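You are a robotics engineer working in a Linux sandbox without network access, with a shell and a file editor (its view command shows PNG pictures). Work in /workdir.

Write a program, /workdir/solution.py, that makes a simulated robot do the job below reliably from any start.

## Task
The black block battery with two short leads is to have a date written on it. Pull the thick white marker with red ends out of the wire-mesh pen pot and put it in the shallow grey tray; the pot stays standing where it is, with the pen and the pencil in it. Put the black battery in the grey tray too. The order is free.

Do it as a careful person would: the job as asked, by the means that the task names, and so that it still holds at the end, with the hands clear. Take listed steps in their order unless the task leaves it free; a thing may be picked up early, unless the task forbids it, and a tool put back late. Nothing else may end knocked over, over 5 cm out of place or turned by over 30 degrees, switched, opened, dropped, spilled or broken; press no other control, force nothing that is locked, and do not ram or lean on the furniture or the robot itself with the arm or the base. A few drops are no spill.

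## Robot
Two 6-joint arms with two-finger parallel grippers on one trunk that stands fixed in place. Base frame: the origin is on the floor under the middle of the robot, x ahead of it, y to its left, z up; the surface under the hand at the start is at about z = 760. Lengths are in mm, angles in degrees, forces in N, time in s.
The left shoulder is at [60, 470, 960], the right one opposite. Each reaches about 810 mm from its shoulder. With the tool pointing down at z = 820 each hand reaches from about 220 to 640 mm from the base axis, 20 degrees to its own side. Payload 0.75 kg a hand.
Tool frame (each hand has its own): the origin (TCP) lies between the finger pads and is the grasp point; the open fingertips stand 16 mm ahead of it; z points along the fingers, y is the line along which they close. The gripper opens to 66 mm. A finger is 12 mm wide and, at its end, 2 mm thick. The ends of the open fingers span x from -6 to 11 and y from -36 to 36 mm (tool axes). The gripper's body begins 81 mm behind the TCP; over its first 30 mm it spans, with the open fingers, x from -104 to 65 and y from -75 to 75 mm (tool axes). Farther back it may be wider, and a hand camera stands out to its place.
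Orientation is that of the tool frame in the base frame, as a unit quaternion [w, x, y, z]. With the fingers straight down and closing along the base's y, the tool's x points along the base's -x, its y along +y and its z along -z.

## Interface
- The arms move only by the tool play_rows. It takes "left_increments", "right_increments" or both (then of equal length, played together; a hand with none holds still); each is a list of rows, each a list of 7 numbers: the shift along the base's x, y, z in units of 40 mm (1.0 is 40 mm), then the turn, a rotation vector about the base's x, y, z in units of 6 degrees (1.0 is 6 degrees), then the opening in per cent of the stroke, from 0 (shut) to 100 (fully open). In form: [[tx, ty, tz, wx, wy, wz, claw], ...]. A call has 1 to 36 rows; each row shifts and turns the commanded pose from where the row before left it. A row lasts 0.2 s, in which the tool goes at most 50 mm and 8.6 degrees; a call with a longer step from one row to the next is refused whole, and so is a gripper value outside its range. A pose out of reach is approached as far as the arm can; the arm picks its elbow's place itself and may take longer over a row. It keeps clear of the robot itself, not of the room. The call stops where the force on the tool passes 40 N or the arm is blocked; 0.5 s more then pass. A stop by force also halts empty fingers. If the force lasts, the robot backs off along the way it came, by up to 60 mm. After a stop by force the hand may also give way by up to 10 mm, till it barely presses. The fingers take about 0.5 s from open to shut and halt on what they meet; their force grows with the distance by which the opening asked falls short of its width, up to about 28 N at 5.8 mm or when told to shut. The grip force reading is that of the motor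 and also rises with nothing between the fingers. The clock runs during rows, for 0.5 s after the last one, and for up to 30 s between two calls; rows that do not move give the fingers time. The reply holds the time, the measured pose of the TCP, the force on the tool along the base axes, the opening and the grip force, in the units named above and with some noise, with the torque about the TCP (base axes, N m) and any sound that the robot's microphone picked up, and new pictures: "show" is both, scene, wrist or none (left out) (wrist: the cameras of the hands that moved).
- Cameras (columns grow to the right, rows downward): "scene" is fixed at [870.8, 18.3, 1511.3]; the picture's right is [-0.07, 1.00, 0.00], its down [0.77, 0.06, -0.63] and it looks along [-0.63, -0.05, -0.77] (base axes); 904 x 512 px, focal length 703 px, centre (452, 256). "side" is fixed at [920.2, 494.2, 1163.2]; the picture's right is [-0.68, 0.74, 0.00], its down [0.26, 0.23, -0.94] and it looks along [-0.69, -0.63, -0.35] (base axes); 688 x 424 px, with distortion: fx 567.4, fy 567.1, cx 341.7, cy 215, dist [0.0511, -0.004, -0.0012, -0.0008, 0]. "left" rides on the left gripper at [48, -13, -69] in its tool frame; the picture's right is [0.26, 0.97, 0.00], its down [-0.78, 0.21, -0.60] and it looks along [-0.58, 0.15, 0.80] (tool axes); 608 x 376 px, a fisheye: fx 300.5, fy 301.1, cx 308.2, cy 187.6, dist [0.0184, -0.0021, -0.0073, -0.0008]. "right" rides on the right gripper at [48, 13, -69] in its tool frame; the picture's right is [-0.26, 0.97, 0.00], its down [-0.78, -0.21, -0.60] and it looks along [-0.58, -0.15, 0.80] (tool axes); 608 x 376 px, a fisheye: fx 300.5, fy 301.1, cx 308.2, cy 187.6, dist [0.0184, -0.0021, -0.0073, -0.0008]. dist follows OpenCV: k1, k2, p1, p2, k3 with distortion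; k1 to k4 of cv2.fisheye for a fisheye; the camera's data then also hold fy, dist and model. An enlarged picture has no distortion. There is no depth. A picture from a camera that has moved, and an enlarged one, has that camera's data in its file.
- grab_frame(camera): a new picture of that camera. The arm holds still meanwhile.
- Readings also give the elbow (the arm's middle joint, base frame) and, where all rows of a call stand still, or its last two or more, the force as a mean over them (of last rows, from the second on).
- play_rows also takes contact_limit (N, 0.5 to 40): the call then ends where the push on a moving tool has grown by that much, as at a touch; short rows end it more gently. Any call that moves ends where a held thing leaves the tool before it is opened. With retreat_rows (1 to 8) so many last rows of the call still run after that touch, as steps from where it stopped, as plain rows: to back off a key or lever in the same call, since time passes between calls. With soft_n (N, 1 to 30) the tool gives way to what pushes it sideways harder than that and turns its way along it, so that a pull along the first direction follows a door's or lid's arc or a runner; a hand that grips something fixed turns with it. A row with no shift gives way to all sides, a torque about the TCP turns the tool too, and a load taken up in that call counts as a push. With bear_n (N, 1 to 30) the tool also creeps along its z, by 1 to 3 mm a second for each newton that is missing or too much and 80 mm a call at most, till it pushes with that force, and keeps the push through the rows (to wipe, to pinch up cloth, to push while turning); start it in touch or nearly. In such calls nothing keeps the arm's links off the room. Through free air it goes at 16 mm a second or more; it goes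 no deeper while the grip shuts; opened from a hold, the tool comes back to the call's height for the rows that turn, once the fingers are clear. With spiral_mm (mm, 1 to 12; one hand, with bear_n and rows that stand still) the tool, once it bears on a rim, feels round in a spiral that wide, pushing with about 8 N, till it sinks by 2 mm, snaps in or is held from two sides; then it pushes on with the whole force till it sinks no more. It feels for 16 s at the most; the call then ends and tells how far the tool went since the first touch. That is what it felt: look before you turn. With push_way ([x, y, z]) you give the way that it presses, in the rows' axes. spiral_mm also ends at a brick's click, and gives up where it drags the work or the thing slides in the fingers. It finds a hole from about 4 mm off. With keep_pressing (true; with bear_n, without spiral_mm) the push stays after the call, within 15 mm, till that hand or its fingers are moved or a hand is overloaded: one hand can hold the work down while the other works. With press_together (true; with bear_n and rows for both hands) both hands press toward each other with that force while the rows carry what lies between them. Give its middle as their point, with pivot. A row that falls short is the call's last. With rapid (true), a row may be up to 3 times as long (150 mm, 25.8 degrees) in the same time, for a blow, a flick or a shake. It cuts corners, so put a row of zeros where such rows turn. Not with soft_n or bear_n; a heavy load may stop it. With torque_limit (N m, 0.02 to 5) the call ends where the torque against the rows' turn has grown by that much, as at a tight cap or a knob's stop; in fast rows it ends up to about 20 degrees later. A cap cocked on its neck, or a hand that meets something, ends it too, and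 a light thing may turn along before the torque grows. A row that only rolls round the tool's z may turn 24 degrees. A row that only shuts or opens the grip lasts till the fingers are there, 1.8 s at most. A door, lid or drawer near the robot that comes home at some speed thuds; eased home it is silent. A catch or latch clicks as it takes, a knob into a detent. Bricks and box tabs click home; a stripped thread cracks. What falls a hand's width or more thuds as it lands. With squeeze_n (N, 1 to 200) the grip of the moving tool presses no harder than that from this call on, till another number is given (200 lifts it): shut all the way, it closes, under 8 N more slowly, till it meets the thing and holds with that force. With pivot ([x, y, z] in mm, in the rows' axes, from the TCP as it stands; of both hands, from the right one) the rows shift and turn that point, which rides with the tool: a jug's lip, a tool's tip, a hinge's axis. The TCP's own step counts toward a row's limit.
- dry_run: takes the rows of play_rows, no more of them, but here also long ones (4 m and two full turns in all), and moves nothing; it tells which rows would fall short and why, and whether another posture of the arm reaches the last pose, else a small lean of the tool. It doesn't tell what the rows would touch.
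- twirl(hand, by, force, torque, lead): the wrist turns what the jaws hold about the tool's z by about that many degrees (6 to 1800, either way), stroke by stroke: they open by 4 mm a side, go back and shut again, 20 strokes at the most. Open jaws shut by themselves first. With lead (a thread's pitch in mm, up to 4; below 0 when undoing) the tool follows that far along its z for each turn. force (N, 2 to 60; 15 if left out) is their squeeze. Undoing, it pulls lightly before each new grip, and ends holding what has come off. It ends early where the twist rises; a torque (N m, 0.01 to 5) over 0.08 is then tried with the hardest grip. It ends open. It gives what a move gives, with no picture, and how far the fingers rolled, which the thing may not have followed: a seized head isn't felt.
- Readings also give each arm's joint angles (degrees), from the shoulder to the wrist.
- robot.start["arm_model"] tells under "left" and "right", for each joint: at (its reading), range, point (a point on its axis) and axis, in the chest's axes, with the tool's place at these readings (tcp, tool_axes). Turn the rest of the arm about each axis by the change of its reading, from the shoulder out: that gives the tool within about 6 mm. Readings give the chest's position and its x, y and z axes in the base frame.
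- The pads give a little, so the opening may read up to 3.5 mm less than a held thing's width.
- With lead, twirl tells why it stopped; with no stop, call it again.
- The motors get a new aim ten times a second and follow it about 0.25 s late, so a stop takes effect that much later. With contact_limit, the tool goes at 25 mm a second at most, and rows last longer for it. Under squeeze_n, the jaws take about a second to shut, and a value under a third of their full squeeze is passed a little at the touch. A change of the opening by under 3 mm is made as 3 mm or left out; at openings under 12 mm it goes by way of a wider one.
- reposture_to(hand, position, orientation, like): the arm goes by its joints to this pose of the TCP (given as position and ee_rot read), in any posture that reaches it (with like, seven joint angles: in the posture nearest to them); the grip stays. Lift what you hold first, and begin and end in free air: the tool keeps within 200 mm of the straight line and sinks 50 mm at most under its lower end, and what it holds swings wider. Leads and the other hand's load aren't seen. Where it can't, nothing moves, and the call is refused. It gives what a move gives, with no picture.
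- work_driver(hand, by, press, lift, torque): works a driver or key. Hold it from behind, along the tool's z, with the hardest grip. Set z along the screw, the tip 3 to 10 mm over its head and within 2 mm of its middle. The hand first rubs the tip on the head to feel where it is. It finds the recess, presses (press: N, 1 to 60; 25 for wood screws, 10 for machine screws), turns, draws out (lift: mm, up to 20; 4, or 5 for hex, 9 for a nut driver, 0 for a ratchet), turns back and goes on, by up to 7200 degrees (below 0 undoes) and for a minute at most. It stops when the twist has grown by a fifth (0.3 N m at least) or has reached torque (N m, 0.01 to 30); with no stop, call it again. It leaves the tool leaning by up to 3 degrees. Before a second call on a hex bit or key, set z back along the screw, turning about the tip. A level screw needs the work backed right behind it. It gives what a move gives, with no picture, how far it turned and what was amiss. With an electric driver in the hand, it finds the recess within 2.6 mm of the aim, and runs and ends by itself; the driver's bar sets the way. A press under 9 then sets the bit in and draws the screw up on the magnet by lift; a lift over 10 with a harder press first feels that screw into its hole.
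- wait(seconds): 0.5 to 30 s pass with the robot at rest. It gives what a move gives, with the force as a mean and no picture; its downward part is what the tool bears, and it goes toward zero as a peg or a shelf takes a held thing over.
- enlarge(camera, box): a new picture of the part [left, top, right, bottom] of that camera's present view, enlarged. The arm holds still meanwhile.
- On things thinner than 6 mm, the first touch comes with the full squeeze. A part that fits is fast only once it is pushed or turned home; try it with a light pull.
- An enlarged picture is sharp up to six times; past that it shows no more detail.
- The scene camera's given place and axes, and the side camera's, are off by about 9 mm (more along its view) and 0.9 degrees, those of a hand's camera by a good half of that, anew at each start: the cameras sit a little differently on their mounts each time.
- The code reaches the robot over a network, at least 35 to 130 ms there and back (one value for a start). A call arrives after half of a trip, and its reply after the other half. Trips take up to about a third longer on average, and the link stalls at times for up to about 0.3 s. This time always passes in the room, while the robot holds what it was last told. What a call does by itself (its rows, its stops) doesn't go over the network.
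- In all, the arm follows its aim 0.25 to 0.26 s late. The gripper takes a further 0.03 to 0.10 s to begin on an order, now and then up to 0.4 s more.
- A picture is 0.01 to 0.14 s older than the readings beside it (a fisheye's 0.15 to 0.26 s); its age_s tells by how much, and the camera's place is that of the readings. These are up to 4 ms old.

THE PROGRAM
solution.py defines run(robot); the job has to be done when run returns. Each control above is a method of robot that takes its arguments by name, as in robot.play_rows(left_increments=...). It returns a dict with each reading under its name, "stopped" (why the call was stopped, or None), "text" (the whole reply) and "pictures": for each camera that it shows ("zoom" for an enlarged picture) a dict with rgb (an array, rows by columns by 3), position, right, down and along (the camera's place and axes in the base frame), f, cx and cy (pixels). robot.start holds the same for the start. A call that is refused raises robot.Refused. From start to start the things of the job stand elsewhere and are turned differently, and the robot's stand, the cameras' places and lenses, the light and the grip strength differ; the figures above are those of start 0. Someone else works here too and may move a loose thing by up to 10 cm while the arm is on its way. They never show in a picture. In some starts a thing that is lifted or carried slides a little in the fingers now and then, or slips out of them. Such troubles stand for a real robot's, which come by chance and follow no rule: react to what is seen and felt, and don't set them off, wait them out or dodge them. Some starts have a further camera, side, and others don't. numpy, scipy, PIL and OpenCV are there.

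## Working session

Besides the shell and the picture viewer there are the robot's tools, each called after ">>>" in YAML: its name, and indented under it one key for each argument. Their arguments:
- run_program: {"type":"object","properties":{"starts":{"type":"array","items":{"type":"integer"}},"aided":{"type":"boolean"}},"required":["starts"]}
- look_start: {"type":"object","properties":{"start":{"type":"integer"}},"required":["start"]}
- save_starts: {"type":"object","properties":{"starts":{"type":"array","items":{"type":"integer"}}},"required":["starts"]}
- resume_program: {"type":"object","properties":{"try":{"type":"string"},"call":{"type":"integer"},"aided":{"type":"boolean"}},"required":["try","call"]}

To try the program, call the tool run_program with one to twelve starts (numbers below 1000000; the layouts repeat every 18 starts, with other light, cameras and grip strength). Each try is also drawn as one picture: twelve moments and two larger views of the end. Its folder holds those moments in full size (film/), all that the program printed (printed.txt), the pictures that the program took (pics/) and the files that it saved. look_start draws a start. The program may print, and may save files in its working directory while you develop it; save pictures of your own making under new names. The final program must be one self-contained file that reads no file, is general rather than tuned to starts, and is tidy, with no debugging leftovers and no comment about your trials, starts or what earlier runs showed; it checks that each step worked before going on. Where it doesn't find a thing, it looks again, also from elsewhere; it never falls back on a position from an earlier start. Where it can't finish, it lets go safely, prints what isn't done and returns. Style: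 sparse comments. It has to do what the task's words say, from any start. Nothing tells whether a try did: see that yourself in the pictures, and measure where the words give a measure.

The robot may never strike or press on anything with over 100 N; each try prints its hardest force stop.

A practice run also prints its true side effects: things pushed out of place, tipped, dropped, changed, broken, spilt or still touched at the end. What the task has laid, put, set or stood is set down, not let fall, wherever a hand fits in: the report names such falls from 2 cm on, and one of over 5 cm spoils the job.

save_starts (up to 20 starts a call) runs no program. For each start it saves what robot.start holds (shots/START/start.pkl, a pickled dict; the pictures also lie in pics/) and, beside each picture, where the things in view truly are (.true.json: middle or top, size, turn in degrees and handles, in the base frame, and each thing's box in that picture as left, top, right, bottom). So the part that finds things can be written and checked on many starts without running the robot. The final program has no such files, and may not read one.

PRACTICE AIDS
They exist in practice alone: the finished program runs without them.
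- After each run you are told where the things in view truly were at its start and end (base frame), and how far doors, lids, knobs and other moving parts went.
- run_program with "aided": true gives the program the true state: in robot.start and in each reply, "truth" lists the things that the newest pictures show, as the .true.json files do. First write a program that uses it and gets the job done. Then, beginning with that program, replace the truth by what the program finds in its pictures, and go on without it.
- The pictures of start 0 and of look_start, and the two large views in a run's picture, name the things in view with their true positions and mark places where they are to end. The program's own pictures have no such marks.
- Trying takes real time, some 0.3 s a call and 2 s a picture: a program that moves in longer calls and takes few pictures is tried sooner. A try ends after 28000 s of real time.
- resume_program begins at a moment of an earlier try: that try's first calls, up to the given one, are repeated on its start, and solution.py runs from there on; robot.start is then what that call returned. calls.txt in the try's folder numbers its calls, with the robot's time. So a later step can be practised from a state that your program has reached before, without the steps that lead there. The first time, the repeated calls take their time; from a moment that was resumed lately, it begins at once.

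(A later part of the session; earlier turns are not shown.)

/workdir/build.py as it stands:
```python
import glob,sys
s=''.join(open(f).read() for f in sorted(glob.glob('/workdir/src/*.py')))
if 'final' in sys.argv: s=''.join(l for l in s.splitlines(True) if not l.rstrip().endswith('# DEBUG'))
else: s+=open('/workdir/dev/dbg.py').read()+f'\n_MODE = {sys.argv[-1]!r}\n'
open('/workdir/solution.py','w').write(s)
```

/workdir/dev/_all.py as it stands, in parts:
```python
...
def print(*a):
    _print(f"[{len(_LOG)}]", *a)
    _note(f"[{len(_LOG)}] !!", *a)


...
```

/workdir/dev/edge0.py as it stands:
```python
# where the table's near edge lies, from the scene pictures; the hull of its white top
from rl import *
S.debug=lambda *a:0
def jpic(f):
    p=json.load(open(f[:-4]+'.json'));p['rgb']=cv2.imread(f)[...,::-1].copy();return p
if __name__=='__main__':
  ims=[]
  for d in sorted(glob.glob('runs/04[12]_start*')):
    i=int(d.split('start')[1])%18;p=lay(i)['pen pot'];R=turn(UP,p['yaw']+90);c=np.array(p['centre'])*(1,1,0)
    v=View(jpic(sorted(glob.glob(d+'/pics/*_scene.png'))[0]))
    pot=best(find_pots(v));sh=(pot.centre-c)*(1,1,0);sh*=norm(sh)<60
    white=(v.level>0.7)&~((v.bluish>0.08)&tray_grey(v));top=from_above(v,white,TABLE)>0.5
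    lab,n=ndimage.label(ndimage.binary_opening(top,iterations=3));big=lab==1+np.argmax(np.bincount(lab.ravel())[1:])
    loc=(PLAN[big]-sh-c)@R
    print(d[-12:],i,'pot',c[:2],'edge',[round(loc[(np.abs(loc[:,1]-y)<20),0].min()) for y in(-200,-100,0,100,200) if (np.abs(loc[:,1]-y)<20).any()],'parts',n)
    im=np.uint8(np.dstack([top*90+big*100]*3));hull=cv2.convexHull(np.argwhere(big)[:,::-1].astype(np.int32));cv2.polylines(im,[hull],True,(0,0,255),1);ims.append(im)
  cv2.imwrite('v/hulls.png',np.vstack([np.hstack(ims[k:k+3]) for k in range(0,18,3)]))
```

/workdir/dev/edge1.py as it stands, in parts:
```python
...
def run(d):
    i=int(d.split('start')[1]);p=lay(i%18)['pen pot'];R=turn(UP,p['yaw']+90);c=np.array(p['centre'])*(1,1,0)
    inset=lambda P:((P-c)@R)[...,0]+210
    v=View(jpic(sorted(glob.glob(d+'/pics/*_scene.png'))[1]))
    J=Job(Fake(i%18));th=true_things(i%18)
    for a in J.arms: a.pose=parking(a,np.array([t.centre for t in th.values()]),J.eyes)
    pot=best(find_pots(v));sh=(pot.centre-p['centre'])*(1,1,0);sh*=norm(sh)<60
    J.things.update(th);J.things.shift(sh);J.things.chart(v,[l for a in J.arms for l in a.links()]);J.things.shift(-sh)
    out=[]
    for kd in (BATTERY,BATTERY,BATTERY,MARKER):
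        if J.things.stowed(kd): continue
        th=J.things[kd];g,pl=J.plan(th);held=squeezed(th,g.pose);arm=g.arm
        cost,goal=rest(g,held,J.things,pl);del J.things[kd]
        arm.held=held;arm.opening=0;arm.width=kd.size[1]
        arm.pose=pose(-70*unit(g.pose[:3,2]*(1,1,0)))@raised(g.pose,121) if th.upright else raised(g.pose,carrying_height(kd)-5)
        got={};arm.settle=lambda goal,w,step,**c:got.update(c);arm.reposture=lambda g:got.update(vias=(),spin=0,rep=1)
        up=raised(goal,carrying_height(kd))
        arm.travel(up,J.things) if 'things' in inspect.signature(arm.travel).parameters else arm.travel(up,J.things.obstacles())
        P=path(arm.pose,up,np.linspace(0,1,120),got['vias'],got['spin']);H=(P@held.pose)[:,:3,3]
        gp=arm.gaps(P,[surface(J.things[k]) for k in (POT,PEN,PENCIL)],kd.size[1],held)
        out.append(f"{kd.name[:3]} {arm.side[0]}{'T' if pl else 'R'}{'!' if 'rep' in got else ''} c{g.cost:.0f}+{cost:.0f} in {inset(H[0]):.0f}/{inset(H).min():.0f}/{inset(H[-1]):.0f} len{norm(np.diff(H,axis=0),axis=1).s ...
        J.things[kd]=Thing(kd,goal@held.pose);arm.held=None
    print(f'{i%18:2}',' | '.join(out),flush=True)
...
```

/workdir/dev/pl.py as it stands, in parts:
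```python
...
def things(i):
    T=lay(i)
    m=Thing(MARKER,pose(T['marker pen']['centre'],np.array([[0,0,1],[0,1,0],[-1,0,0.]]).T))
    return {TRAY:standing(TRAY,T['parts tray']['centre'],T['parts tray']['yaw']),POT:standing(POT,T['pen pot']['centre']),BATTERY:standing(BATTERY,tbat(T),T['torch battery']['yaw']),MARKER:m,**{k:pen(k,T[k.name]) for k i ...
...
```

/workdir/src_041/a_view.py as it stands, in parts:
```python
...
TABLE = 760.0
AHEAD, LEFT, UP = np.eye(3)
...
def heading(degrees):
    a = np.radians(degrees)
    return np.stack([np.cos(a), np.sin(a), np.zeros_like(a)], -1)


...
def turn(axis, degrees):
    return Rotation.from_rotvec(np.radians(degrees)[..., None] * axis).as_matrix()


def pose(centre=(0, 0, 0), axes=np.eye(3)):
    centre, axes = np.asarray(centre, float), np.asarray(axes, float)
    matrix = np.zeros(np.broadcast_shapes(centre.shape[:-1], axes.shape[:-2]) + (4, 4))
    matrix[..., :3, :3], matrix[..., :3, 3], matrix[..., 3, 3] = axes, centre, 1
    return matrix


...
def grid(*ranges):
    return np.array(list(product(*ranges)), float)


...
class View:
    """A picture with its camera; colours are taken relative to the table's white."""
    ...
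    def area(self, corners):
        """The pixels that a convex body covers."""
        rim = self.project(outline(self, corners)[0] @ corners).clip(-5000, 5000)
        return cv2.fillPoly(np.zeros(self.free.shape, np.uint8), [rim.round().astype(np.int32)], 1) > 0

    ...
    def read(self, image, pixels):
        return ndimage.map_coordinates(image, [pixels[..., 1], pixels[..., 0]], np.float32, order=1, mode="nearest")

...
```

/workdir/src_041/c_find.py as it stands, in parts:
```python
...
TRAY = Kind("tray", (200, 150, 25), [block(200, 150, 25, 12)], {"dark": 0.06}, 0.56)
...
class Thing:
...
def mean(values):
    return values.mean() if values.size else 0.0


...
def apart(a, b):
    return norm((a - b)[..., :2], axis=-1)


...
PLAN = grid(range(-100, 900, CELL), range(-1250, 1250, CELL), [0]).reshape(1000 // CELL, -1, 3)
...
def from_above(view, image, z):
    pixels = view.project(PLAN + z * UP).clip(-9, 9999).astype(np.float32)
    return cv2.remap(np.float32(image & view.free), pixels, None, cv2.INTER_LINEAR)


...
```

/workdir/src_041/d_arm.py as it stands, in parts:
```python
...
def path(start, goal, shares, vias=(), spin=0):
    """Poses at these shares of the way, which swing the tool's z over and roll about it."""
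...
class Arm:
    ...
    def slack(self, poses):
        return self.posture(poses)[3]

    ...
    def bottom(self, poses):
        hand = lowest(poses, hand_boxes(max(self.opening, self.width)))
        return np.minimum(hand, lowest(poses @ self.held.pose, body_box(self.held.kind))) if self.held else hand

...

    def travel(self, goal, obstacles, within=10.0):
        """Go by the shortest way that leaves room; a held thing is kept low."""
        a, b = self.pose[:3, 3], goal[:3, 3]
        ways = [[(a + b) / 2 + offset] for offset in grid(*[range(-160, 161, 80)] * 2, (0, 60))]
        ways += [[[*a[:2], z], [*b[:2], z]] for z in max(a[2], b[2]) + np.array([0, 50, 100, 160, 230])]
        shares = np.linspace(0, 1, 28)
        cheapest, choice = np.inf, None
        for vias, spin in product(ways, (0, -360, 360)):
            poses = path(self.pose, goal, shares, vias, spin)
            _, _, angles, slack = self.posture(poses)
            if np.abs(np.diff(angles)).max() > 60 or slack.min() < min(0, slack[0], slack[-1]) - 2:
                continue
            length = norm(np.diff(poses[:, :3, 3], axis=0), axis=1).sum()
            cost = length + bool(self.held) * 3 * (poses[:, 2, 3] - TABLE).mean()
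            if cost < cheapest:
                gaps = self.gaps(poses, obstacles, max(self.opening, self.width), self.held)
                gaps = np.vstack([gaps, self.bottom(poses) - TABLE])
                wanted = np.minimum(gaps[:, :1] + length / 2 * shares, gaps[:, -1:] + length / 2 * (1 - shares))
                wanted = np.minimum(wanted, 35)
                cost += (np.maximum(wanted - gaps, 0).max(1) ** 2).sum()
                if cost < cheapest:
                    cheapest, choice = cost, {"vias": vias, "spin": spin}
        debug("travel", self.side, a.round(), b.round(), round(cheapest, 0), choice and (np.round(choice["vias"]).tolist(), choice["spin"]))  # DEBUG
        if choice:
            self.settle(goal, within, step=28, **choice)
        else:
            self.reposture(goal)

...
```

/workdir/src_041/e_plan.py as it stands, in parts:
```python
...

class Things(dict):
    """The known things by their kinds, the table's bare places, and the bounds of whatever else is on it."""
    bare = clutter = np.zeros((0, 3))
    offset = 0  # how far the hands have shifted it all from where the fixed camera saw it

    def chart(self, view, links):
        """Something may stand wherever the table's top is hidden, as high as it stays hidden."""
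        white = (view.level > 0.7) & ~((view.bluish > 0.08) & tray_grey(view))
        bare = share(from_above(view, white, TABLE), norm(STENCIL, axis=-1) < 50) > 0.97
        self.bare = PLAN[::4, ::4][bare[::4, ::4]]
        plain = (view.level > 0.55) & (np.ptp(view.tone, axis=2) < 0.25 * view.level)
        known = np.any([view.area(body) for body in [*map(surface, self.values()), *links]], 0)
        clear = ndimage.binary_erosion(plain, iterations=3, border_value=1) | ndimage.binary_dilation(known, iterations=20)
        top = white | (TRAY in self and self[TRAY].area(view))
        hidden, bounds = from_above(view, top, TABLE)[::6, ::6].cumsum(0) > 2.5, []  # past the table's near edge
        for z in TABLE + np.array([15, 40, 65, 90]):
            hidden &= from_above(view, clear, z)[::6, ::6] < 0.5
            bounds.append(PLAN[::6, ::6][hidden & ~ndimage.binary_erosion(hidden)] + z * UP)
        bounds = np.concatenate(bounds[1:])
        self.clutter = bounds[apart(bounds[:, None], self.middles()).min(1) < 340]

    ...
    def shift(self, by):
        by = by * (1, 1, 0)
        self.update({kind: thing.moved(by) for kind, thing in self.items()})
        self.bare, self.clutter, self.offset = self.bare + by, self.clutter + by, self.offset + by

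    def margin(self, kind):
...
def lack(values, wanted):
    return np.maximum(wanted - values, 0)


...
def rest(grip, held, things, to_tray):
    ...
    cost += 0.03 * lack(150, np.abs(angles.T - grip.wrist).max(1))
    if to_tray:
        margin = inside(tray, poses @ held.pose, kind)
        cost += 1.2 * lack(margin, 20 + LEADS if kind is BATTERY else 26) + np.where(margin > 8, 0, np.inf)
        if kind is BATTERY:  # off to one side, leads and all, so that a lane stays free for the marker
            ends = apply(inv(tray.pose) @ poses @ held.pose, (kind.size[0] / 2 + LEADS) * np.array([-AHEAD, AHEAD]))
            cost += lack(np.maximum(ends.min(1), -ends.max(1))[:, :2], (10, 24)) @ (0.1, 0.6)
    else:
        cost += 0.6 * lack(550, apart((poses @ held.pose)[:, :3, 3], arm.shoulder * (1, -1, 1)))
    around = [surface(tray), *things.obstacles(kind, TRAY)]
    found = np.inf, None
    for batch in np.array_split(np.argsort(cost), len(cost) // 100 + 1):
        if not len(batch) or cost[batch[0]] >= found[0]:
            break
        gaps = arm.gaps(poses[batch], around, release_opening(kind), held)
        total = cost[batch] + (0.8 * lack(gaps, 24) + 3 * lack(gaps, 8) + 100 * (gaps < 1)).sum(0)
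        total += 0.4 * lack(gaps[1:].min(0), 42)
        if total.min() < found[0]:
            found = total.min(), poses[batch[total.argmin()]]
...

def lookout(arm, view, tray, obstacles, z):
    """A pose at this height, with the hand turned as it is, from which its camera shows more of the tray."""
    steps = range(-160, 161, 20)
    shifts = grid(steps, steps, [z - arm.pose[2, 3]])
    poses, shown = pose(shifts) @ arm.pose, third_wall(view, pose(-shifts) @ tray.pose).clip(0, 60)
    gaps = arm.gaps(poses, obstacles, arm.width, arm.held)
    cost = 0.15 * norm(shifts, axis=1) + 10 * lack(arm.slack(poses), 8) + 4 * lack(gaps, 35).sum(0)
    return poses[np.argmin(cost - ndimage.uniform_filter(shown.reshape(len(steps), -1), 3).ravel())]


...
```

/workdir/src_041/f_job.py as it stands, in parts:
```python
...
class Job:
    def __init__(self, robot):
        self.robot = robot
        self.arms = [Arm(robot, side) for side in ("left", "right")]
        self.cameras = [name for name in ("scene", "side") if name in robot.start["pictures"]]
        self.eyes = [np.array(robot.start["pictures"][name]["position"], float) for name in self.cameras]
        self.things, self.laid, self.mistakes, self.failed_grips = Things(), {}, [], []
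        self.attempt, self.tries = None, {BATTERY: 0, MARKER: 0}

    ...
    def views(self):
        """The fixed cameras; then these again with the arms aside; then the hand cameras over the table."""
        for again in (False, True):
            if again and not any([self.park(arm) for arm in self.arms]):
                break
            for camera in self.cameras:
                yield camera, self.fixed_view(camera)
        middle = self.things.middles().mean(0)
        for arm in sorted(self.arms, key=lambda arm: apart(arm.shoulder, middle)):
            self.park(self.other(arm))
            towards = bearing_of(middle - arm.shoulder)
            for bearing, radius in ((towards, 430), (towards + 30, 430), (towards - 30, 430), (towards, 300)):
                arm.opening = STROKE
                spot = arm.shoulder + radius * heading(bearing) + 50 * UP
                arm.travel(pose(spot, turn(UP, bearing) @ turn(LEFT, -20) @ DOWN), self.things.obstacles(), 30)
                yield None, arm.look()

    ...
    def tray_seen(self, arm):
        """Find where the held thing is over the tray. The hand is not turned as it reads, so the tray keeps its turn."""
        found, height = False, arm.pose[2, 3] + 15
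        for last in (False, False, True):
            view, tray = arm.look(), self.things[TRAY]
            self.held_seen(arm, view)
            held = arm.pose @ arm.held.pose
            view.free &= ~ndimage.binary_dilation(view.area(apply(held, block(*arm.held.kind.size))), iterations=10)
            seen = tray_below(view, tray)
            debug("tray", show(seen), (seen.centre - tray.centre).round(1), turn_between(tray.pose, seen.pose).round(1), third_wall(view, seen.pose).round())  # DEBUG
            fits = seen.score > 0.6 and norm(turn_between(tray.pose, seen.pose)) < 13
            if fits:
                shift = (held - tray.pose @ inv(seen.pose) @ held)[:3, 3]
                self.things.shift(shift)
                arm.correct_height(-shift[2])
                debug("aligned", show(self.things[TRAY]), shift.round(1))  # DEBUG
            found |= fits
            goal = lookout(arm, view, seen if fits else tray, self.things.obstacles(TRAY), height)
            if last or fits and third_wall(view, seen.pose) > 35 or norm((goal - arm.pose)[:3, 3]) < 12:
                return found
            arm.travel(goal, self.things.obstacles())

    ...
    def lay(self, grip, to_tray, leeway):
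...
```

```bash
cd /workdir && python - <<'E'
import re
def sub(f,a,b,n=1):
    s=open(f).read();assert s.count(a)==n,(f,a,s.count(a));open(f,'w').write(s.replace(a,b))
sub('src/d_arm.py','''    def travel(self, goal, obstacles, within=10.0):
        """Go by the shortest way that leaves room; a held thing is kept low."""
        a, b = self.pose[:3, 3], goal[:3, 3]
        ways = [[(a + b) / 2 + offset] for offset in grid(*[range(-160, 161, 80)] * 2, (0, 60))]
''','''    def travel(self, goal, things, within=10.0):
        """Go by the shortest way that leaves room; a held thing is kept low, and well within the table's edge."""
        a, b, obstacles = self.pose[:3, 3], goal[:3, 3], things.obstacles()
        step, bends = (40, [(0.5,), (0.25, 0.75)]) if self.held else (80, [(0.5,)])
        offsets = grid(*[range(-160, 161, step)] * 2, (0, 60))
        ways = [a + np.outer(bend, b - a) + offset for offset in sorted(offsets, key=norm) for bend in bends]
''')
sub('src/d_arm.py','''                gaps = np.vstack([gaps, self.bottom(poses) - TABLE])
''','''                inset = [things.inset(poses @ self.held.pose) / 2] if self.held else []
                gaps = np.vstack([gaps, self.bottom(poses) - TABLE, *inset])
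''')
sub('src/e_plan.py','''class Things(dict):
    """The known things by their kinds, the table's bare places, and the bounds of whatever else is on it."""
    bare = clutter = np.zeros((0, 3))
''','''def near_edge(top):
    """A point of the line along which the table's top begins, seen from above, and the way in from that line."""
    rim = PLAN[top.argmax(0), np.arange(top.shape[1])][top.any(0)][::2]
    normals = heading(np.arange(-75, 76))
    depths = rim @ normals.T
    point, way = np.unravel_index((np.abs(depths[:, None] - depths) < 5).sum(0).argmax(), depths.shape)
    return rim[point], normals[way]


class Things(dict):
    """The known things by their kinds, the table's edge and bare places, and the bounds of whatever else is on it."""
    bare = clutter = np.zeros((0, 3))
    edge, inward = np.zeros(3), AHEAD
''')
sub('src/e_plan.py','''        top = white | (TRAY in self and self[TRAY].area(view))
        hidden, bounds = from_above(view, top, TABLE)[::6, ::6].cumsum(0) > 2.5, []  # past the table's near edge
''','''        top = from_above(view, white | (TRAY in self and self[TRAY].area(view)), TABLE)
        self.edge, self.inward = near_edge(top > 0.5)
        hidden, bounds = top[::6, ::6].cumsum(0) > 2.5, []
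''')
sub('src/e_plan.py','''        self.bare, self.clutter, self.offset = self.bare + by, self.clutter + by, self.offset + by
''','''        self.bare, self.clutter, self.edge, self.offset = self.bare + by, self.clutter + by, self.edge + by, self.offset + by

    def inset(self, poses):
        """How far these poses are within the table's near edge."""
        return (poses[..., :3, 3] - self.edge) @ self.inward
''')
sub('src/e_plan.py','''        cost += 0.6 * lack(550, apart((poses @ held.pose)[:, :3, 3], arm.shoulder * (1, -1, 1)))
''','''        cost += 0.6 * lack(550, apart((poses @ held.pose)[:, :3, 3], arm.shoulder * (1, -1, 1)))
        cost += 0.4 * lack(things.inset(poses @ held.pose), 80)
''')
sub('src/e_plan.py','def lookout(arm, view, tray, obstacles, z):','def lookout(arm, view, tray, things, z):')
sub('src/e_plan.py','''    gaps = arm.gaps(poses, obstacles, arm.width, arm.held)
    cost = 0.15 * norm(shifts, axis=1) + 10 * lack(arm.slack(poses), 8) + 4 * lack(gaps, 35).sum(0)
''','''    gaps = arm.gaps(poses, things.obstacles(TRAY), arm.width, arm.held)
    cost = 0.15 * norm(shifts, axis=1) + 10 * lack(arm.slack(poses), 8) + 4 * lack(gaps, 35).sum(0)
    cost += lack(things.inset(poses @ arm.held.pose), 60)
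''')
sub('src/f_job.py','self.things.obstacles(TRAY), height)','self.things, height)')
s=open('src/f_job.py').read();print(s.count('self.things.obstacles()'));open('src/f_job.py','w').write(s.replace('self.things.obstacles()','self.things'))
E
grep -n "travel(" src/*.py | cut -c1-160; grep -n "obstacles" src/f_job.py; awk 'length>125{print FILENAME": "FNR": "length}' src/*.py | head; grep -n "def lack" -A3 src/a_view.py
cd dev && cat > edge3.py <<'E'
# the fitted edge against the true one, in every scene picture at hand
from edge0 import *
err=[]
fs=[(int(d.split('start')[1]),f) for d in sorted(glob.glob('runs/04[012]_start*')+glob.glob('runs/035_start*')) for f in sorted(glob.glob(d+'/pics/*_scene.png'))[:2]]+[(i,f'shots/{i}/pics/000_scene.png') for i in STARTS]
for i,f in fs:
    if not os.path.exists(f): continue
    p=lay(i%18)['pen pot'];R=turn(UP,p['yaw']+90);c=np.array(p['centre'])*(1,1,0);v=View(jpic(f))
    T=Things();T.chart(v,[np.array([[0,0,900.],[1,0,900],[0,1,900],[0,0,901]])])
    e=[T.inset(pose(c+R@[-210,y,0])) for y in(-200,0,200)];err.append(e)
    if np.abs(e).max()>28: print(f,np.round(e))
err=np.array(err);print(len(err),err.mean(0).round(1),err.std(0).round(1),np.abs(err).max().round())
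E
time python edge3.py
```

```text
5
src/d_arm.py:176:    def travel(self, goal, things, within=10.0):
src/f_job.py:65:                arm.travel(pose(spot, turn(UP, bearing) @ turn(LEFT, -20) @ DOWN), self.things, 30)
src/f_job.py:137:        arm.travel(goal, self.things, 30)
src/f_job.py:208:            aim.arm.travel(vantage(aim.pose, self.things[kind]), self.things)
src/f_job.py:292:            arm.travel(goal, self.things)
src/f_job.py:314:        arm.travel(raised(goal, carrying_height(kind)), self.things)
src/d_arm.py: 201: 149
src/f_job.py: 159: 132
src/f_job.py: 160: 127
src/f_job.py: 194: 128
src/f_job.py: 281: 166
src/f_job.py: 320: 142
runs/035_start151986/pics/000_scene.png [-30. -27. -23.]
runs/035_start151986/pics/004_scene.png [-30. -27. -23.]
runs/041_start647833/pics/000_scene.png [-32. -35. -39.]
runs/041_start647833/pics/004_scene.png [-32. -35. -39.]
shots/17/pics/000_scene.png [-32. -32. -32.]
shots/32/pics/000_scene.png [29. 33. 36.]
shots/36/pics/000_scene.png [22. 26. 29.]
shots/76/pics/000_scene.png [-38. -38. -38.]
shots/500001/pics/000_scene.png [-23. -26. -30.]
198 [-3.8 -3.9 -3.9] [13.3 13.2 13.5] 39.0
real	0m25.161s
user	0m24.173s
sys	0m1.424s
```

```bash
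cd /workdir/dev && time python edge1.py | tee edge_after.txt
```

```text
 0 bat rR c3+1 in 233/47/91 len388 z49 gap29 | bat lT c9+11 in 91/80/205 len221 z53 gap35 | mar lT c25+24 in 188/182/182 len149 z182 gap32
 1 bat rR c5+0 in 146/56/80 len309 z108 gap32 | bat lT c2+11 in 80/67/134 len222 z53 gap32 | mar lT c24+25 in 188/165/165 len158 z182 gap32
 2 bat rT c7+17 in 134/66/97 len356 z111 gap35 | mar lT c26+12 in 188/152/152 len156 z182 gap31
 3 bat rR c2+0 in 215/45/95 len398 z49 gap28 | bat lT c7+11 in 95/95/144 len140 z53 gap29 | mar lT c31+21 in 200/132/132 len208 z182 gap33
 4 bat rT c56+34 in 242/59/156 len566 z111 gap20 | mar lT c32+39 in 200/175/176 len223 z182 gap33
 5 bat rT c63+8 in 238/93/151 len539 z112 gap14 | mar lT c39+13 in 200/118/118 len171 z182 gap33
 6 bat rR c12+1 in 176/79/79 len275 z108 gap15 | bat lT c2+11 in 79/79/132 len201 z109 gap30 | mar lT c34+29 in 188/147/147 len186 z182 gap31
 7 bat rR c2+5 in 229/83/88 len303 z108 gap26 | bat lT c5+10 in 88/62/147 len295 z111 gap11 | mar lT c31+26 in 200/168/172 len110 z182 gap20
 8 bat rR c29+3 in 126/50/78 len211 z50 gap23 | bat lT c8+11 in 78/72/145 len145 z54 gap42 | mar lT c31+41 in 200/131/131 len254 z182 gap32
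 9 bat lT c19+2 in 192/77/116 len587 z111 gap26 | mar lT c25+13 in 183/136/136 len188 z182 gap30
10 bat rR c5+2 in 130/62/75 len214 z49 gap32 | bat lT c2+11 in 75/69/144 len213 z53 gap27 | mar lT c24+22 in 188/159/159 len142 z182 gap32
11 bat rR c2+7 in 262/63/63 len369 z49 gap29 | bat lT c3+10 in 63/60/138 len226 z53 gap33 | mar lT c25+36 in 188/157/161 len169 z182 gap23
12 bat rR c12+0 in 209/70/77 len242 z49 gap27 | bat lT c3+11 in 77/52/138 len205 z53 gap27 | mar lT c26+28 in 188/134/175 len179 z182 gap31
13 bat rT c27+35 in 261/76/121 len433 z111 gap14 | mar lT c34+42 in 200/136/136 len193 z182 gap33
14 bat rR c34+0 in 185/83/102 len353 z108 gap14 | bat lT c0+10 in 102/102/227 len164 z53 gap46 | mar lT c35+22 in 200/182/182 len176 z182 gap33
15 bat rR c13+0 in 126/61/93 len254 z49 gap18 | bat lT c0+11 in 93/93/190 len150 z53 gap33 | mar lT c32+28 in 200/198/198 len242 z182 gap33
16 bat rR c2+11 in 108/57/57 len260 z108 gap31 | bat lT c0+11 in 57/57/124 len216 z53 gap29 | mar lT c26+23 in 188/78/78 len212 z182 gap31
17 bat lT c42+6 in 123/73/182 len294 z53 gap10 | mar lT c26+14 in 188/133/150 len195 z182 gap31
real	3m25.576s
user	3m24.459s
sys	0m0.494s
```

```bash
cd /workdir/dev && sed -e 's/^for d in sorted(glob.glob(.runs\/04\[12\]_start\*.),key=lambda d:int(d.split(.start.)\[1\])%18): run(d)/for d in sorted(glob.glob("runs\/04[12]_start*"),key=lambda d:int(d.split("start")[1])%18):\n    if len(sys.argv)<2 or str(int(d.split("start")[1])%18) in sys.argv[1:]: run(d)/' -i edge1.py && python - <<'E'
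s=open('edge1.py').read()
s=s.replace("        J.things[kd]=Thing(kd,goal@held.pose)","        if os.environ.get('V'): print(kd.name,'pot',gp[0,::8].round().astype(int),'\\n   pens',gp[1:,::8].min(0).round().astype(int),'\\n   inset',inset(H)[::8].round().astype(int),'\\n   z',(H[::8,2]-770).round().astype(int),'sl',arm.slack(P).min().round())\n        J.things[kd]=Thing(kd,goal@held.pose)")
open('edge1.py','w').write(s)
E
V=1 python edge1.py 7 16 6 | grep -v -A3 "^marker" | grep -v "^--" | head -45
```

```text
battery pot [15 24 39 56 65 63 61 54 50 45 40 39 35 34 37] 
   pens [36 52 67 80 81 75 69 63 59 61 62 66 66 66 68] 
   inset [176 169 163 156 148 139 131 122 113 104  99  95  91  87  82] 
   z [ 44  62  79  96 106 106 107 107 108 108  99  89  79  69  58] sl 51.0
battery pot [30 31 35 40 45 46 48 51 55 61 64 56 52 50 52] 
   pens [ 68  73  79  86  95 105 112 113 116 121 125 121 121 123 127] 
   inset [ 79  81  84  86  89  91  94  97 100 102 106 111 116 122 127] 
   z [ 44  51  58  64  71  78  84  91  97 104 106  96  85  74  63] sl 65.0
marker pot [ 31  45  56  64  70  77  88 103 119 131 136 134 129 125 124] 
   pens [ 96 111 124 133 140 149 161 174 182 187 187 185 182 180 182] 
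   inset [188 189 190 190 190 190 190 190 189 187 183 178 172 165 156] 
   z [182 171 162 154 147 141 138 137 135 133 129 125 119 112 104] sl 30.0
 6 bat rR c12+1 in 176/79/79 len275 z108 gap15 | bat lT c2+11 in 79/79/132 len201 z109 gap30 | mar lT c34+29 in 188/147/147 len186 z182 gap31
battery pot [100  87  73  61  53  51  55  48  46  47  47  48  51  34  26] 
   pens [100  89  76  65  63  70  65  60  61  61  65  67  74  64  49] 
   inset [229 217 205 193 181 170 158 145 133 120 108  95  83  85  86] 
   z [ 44  54  64  74  83  93 103 106 107 107 107 108 108  88  67] sl 41.0
battery pot [24 19 20 30 33 27 29 40 40 38 29 19 11 34 52] 
   pens [ 39  46  59  75  78  80  89  80  75  72  71  68  73  92 117] 
   inset [ 88  80  73  65  66  71  77  82  88  94 103 112 121 130 139] 
   z [ 44  63  81 100 107 108 109 110 111 109 100  90  81  71  62] sl 37.0
marker pot [32 40 46 50 51 48 45 45 47 46 48 48 51 46 32] 
   pens [ 94 106 111 110 110 111 110 110 110 108 105 103  98  88  81] 
   inset [200 195 190 186 182 178 175 172 170 169 168 168 168 169 171] 
   z [182 173 166 159 153 148 143 139 134 130 126 121 115 109 102] sl 31.0
 7 bat rR c2+5 in 229/83/88 len303 z108 gap26 | bat lT c5+10 in 88/62/147 len295 z111 gap11 | mar lT c31+26 in 200/168/172 len110 z182 gap20
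battery pot [81 63 46 34 32 39 48 49 49 49 50 53 49 41 41] 
   pens [84 70 61 58 62 70 75 73 73 80 85 91 93 87 85] 
   inset [108 106 104 102 100  98  96  91  86  81  77  72  68  64  60] 
   z [ 44  55  65  75  85  95 105 106 107 107 108 108  99  81  64] sl 15.0
battery pot [ 44  39  33  30  30  32  37  43  49  55  63  71  81  92 104] 
   pens [ 78  77  77  80  85  91  97 103 110 119 128 139 150 161 171] 
   inset [ 57  59  63  68  73  77  82  87  91  96 101 105 110 115 120] 
   z [44 53 53 53 53 53 53 53 53 53 53 53 53 53 53] sl 36.0
marker pot [ 31  38  42  45  42  47  58  67  76  84  93 103 102 104 110] 
   pens [ 96 107 112 112 114 120 130 140 148 155 162 170 173 173 176] 
   inset [188 184 180 176 172 167 158 149 140 131 122 113 104  95  86] 
   z [182 168 155 143 131 123 119 117 114 111 109 107 104 102  99] sl 30.0
16 bat rR c2+11 in 108/57/57 len260 z108 gap31 | bat lT c0+11 in 57/57/124 len216 z53 gap29 | mar lT c26+23 in 188/78/78 len212 z182 gap31
```

```bash
cd /workdir && sed -i 's/cost += 0.4 \* lack(things.inset(poses @ held.pose), 80)/cost += 0.4 * lack(things.inset(poses @ held.pose), 70)/' src/e_plan.py && sed -i 's/cost = length + bool(self.held) \* 3 \* (poses/cost = length + bool(self.held) * 4 * (poses/' src/d_arm.py && cd dev && python -c "import lib" && (python edge1.py 0 1 2 3 4 5 6 7 8 > ea.txt & python edge1.py 9 10 11 12 13 14 15 16 17 > eb.txt; wait; cat ea.txt eb.txt); cd ..; sed -n 176,204p src/d_arm.py | cut -c1-150
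```

```text
 0 bat rR c0+1 in 233/73/75 len402 z49 gap16 | bat lT c3+11 in 75/75/150 len202 z53 gap31 | mar lT c36+19 in 200/174/182 len151 z182 gap33
 1 bat rR c5+0 in 146/56/80 len309 z108 gap32 | bat lT c2+11 in 80/67/134 len222 z53 gap32 | mar lT c24+25 in 188/165/165 len158 z182 gap32
 2 bat rT c7+17 in 134/66/97 len356 z111 gap35 | mar lT c26+12 in 188/152/152 len156 z182 gap31
 3 bat rR c0+0 in 215/66/79 len383 z49 gap14 | bat lT c1+9 in 79/78/144 len261 z103 gap22 | mar lT c31+21 in 200/132/132 len208 z182 gap33
 4 bat rT c56+34 in 242/59/156 len566 z111 gap20 | mar lT c32+39 in 200/175/176 len223 z182 gap33
 5 bat rT c63+8 in 238/93/151 len539 z112 gap14 | mar lT c39+13 in 200/118/118 len171 z182 gap33
 6 bat rR c12+1 in 176/79/79 len275 z108 gap15 | bat lT c2+11 in 79/64/132 len171 z53 gap30 | mar lT c34+29 in 188/147/147 len222 z182 gap31
 7 bat rR c2+1 in 229/70/72 len262 z49 gap29 | bat lT c1+10 in 72/69/147 len246 z53 gap24 | mar lT c28+30 in 188/172/172 len227 z188 gap22
 8 bat rR c29+3 in 126/50/78 len211 z50 gap23 | bat lT c8+11 in 78/72/145 len145 z54 gap42 | mar lT c31+41 in 200/131/131 len254 z182 gap32
 9 bat lT c19+2 in 192/77/116 len587 z111 gap26 | mar lT c25+13 in 183/136/136 len188 z182 gap30
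10 bat rR c5+0 in 130/62/75 len214 z49 gap32 | bat lT c2+11 in 75/69/144 len213 z53 gap27 | mar lT c24+22 in 188/159/159 len165 z182 gap32
11 bat rR c2+3 in 262/63/63 len369 z49 gap29 | bat lT c3+10 in 63/60/138 len226 z53 gap33 | mar lT c25+36 in 188/157/161 len169 z182 gap23
12 bat rR c12+0 in 209/70/77 len242 z49 gap27 | bat lT c3+11 in 77/52/138 len205 z53 gap27 | mar lT c26+28 in 188/134/175 len179 z182 gap31
13 bat rT c27+35 in 261/76/121 len433 z111 gap14 | mar lT c34+42 in 200/136/136 len193 z182 gap33
14 bat rR c34+0 in 185/95/118 len349 z108 gap14 | bat lT c7+11 in 118/118/209 len128 z54 gap44 | mar lT c35+22 in 200/200/218 len211 z182 gap33
15 bat rR c13+0 in 126/61/93 len254 z49 gap18 | bat lT c0+11 in 93/93/190 len150 z53 gap33 | mar lT c32+28 in 200/198/198 len242 z182 gap33
16 bat rR c2+7 in 108/57/57 len247 z108 gap36 | bat lT c0+11 in 57/57/124 len216 z53 gap28 | mar lT c26+23 in 188/78/78 len212 z182 gap31
17 bat lT c42+6 in 123/73/182 len294 z53 gap10 | mar lT c26+14 in 188/133/150 len210 z182 gap31
    def travel(self, goal, things, within=10.0):
        """Go by the shortest way that leaves room; a held thing is kept low, and well within the table's edge."""
        a, b, obstacles = self.pose[:3, 3], goal[:3, 3], things.obstacles()
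        step, bends = (40, [(0.5,), (0.25, 0.75)]) if self.held else (80, [(0.5,)])
        offsets = grid(*[range(-160, 161, step)] * 2, (0, 60))
        ways = [a + np.outer(bend, b - a) + offset for offset in sorted(offsets, key=norm) for bend in bends]
        ways += [[[*a[:2], z], [*b[:2], z]] for z in max(a[2], b[2]) + np.array([0, 50, 100, 160, 230])]
        shares = np.linspace(0, 1, 28)
        cheapest, choice = np.inf, None
        for vias, spin in product(ways, (0, -360, 360)):
            poses = path(self.pose, goal, shares, vias, spin)
            _, _, angles, slack = self.posture(poses)
            if np.abs(np.diff(angles)).max() > 60 or slack.min() < min(0, slack[0], slack[-1]) - 2:
                continue
            length = norm(np.diff(poses[:, :3, 3], axis=0), axis=1).sum()
            cost = length + bool(self.held) * 4 * (poses[:, 2, 3] - TABLE).mean()
            if cost < cheapest:
                gaps = self.gaps(poses, obstacles, max(self.opening, self.width), self.held)
                inset = [things.inset(poses @ self.held.pose) / 2] if self.held else []
                gaps = np.vstack([gaps, self.bottom(poses) - TABLE, *inset])
                wanted = np.minimum(gaps[:, :1] + length / 2 * shares, gaps[:, -1:] + length / 2 * (1 - shares))
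                wanted = np.minimum(wanted, 35)
                cost += (np.maximum(wanted - gaps, 0).max(1) ** 2).sum()
                if cost < cheapest:
                    cheapest, choice = cost, {"vias": vias, "spin": spin}
        debug("travel", self.side, a.round(), b.round(), round(cheapest, 0), choice and (np.round(choice["vias"]).tolist(), choice["spin"]))  # DEBUG
        if choice:
            self.settle(goal, within, step=28, **choice)
        else:
```

```bash
cd /workdir/dev && sed -i "s/'\\\\n   inset',inset(H)\[::8\].round().astype(int),/'\\\\n   from pot',apart(H,c)[::8].round().astype(int),/" edge1.py && (V=1 python edge1.py 0 3 4 > ea.txt & V=1 python edge1.py 5 13 14 > eb.txt; wait; cat ea.txt eb.txt | awk '/^marker/{s=4} s>0{s--;next} {print}' | grep -v pens | cut -c1-110)
```

```text
battery pot [ 30  45  62  83 109  73  43  32  26  23  34  31  19  17  22] 
   from pot [148 164 184 205 225 211 199 190 184 177 161 148 139 136 138] 
   z [44 45 45 45 46 46 47 47 48 48 49 49 49 49 49] sl 36.0
battery pot [ 31  31  31  31  32  34  38  42  48  55  63  73  83  95 105] 
   from pot [144 143 144 145 148 152 157 164 171 178 187 196 205 215 225] 
   z [44 53 53 53 53 53 53 53 53 53 53 53 53 53 53] sl 32.0
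 0 bat rR c0+1 in 233/73/75 len402 z49 gap16 | bat lT c3+11 in 75/75/150 len202 z53 gap31 | mar lT c36+19 in 2
battery pot [54 57 66 49 47 60 72 48 34 36 45 24 18 14 21] 
   from pot [175 177 183 192 204 219 228 208 189 172 157 145 137 134 136] 
   z [44 45 45 46 46 47 47 47 48 48 48 48 49 49 49] sl 31.0
battery pot [31 26 23 30 33 32 32 32 32 33 40 52 70 70 73] 
   from pot [141 141 141 142 141 142 146 151 158 167 177 188 200 200 200] 
   z [ 44  62  80  97 103 103 103 103 103 103 103 103 103  87  69] sl 25.0
 3 bat rR c0+0 in 215/66/79 len383 z49 gap14 | bat lT c1+9 in 79/78/144 len261 z103 gap22 | mar lT c31+21 in 2
battery pot [23 23 40 62 88 78 67 60 54 47 33 26 33 47 49] 
   from pot [ 84  86 101 125 153 143 134 136 148 161 164 175 193 216 242] 
   z [ 44  59  74  89 104 108 108 109 110 108  99  90  80  71  62] sl -0.0
 4 bat rT c56+34 in 242/59/156 len566 z111 gap20 | mar lT c32+39 in 200/175/176 len223 z182 gap33
battery pot [ 14  31  57  83 112  91  71  59  56  46  40  38  40  47  65] 
   from pot [ 79  96 120 147 177 156 136 123 120 111 109 119 137 161 189] 
   z [ 46  61  76  91 106 109 110 111 112 105  97  88  79  71  62] sl 24.0
 5 bat rT c63+8 in 238/93/151 len539 z112 gap14 | mar lT c39+13 in 200/118/118 len171 z182 gap33
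battery pot [16 17 31 44 56 57 47 40 38 45 40 26 21 29 39] 
   from pot [105  99 100 107 119 121 112 110 116 128 132 133 139 150 164] 
   z [ 44  58  72  86 100 107 108 109 110 111 105  94  84  73  63] sl 25.0
13 bat rT c27+35 in 261/76/121 len433 z111 gap14 | mar lT c34+42 in 200/136/136 len193 z182 gap33
battery pot [14 25 40 53 61 53 51 49 49 45 38 34 28 32 35] 
   from pot [ 91 103 116 129 136 124 116 112 113 114 113 117 124 134 146] 
   z [ 45  61  77  94 106 106 107 107 108 104  95  86  76  67  58] sl 36.0
battery pot [44 45 47 49 52 55 59 64 68 69 69 69 69 70 72] 
   from pot [159 159 160 162 163 166 168 171 175 178 182 187 191 196 201] 
   z [44 53 53 53 54 54 54 54 54 54 54 54 53 53 53] sl 68.0
14 bat rR c34+0 in 185/95/118 len349 z108 gap14 | bat lT c7+11 in 118/118/209 len128 z54 gap44 | mar lT c35+22
```

```bash
cd /workdir && python build.py && python -c "import solution" && python -c "
for l,b in ((0,311000),(3,322000),(9,333000),(12,344000),(16,355000),(17,366000)): print(b+(l-b)%18,end=' ')"
```

```text
311004 322005 333009 344010 355012 366011 
```

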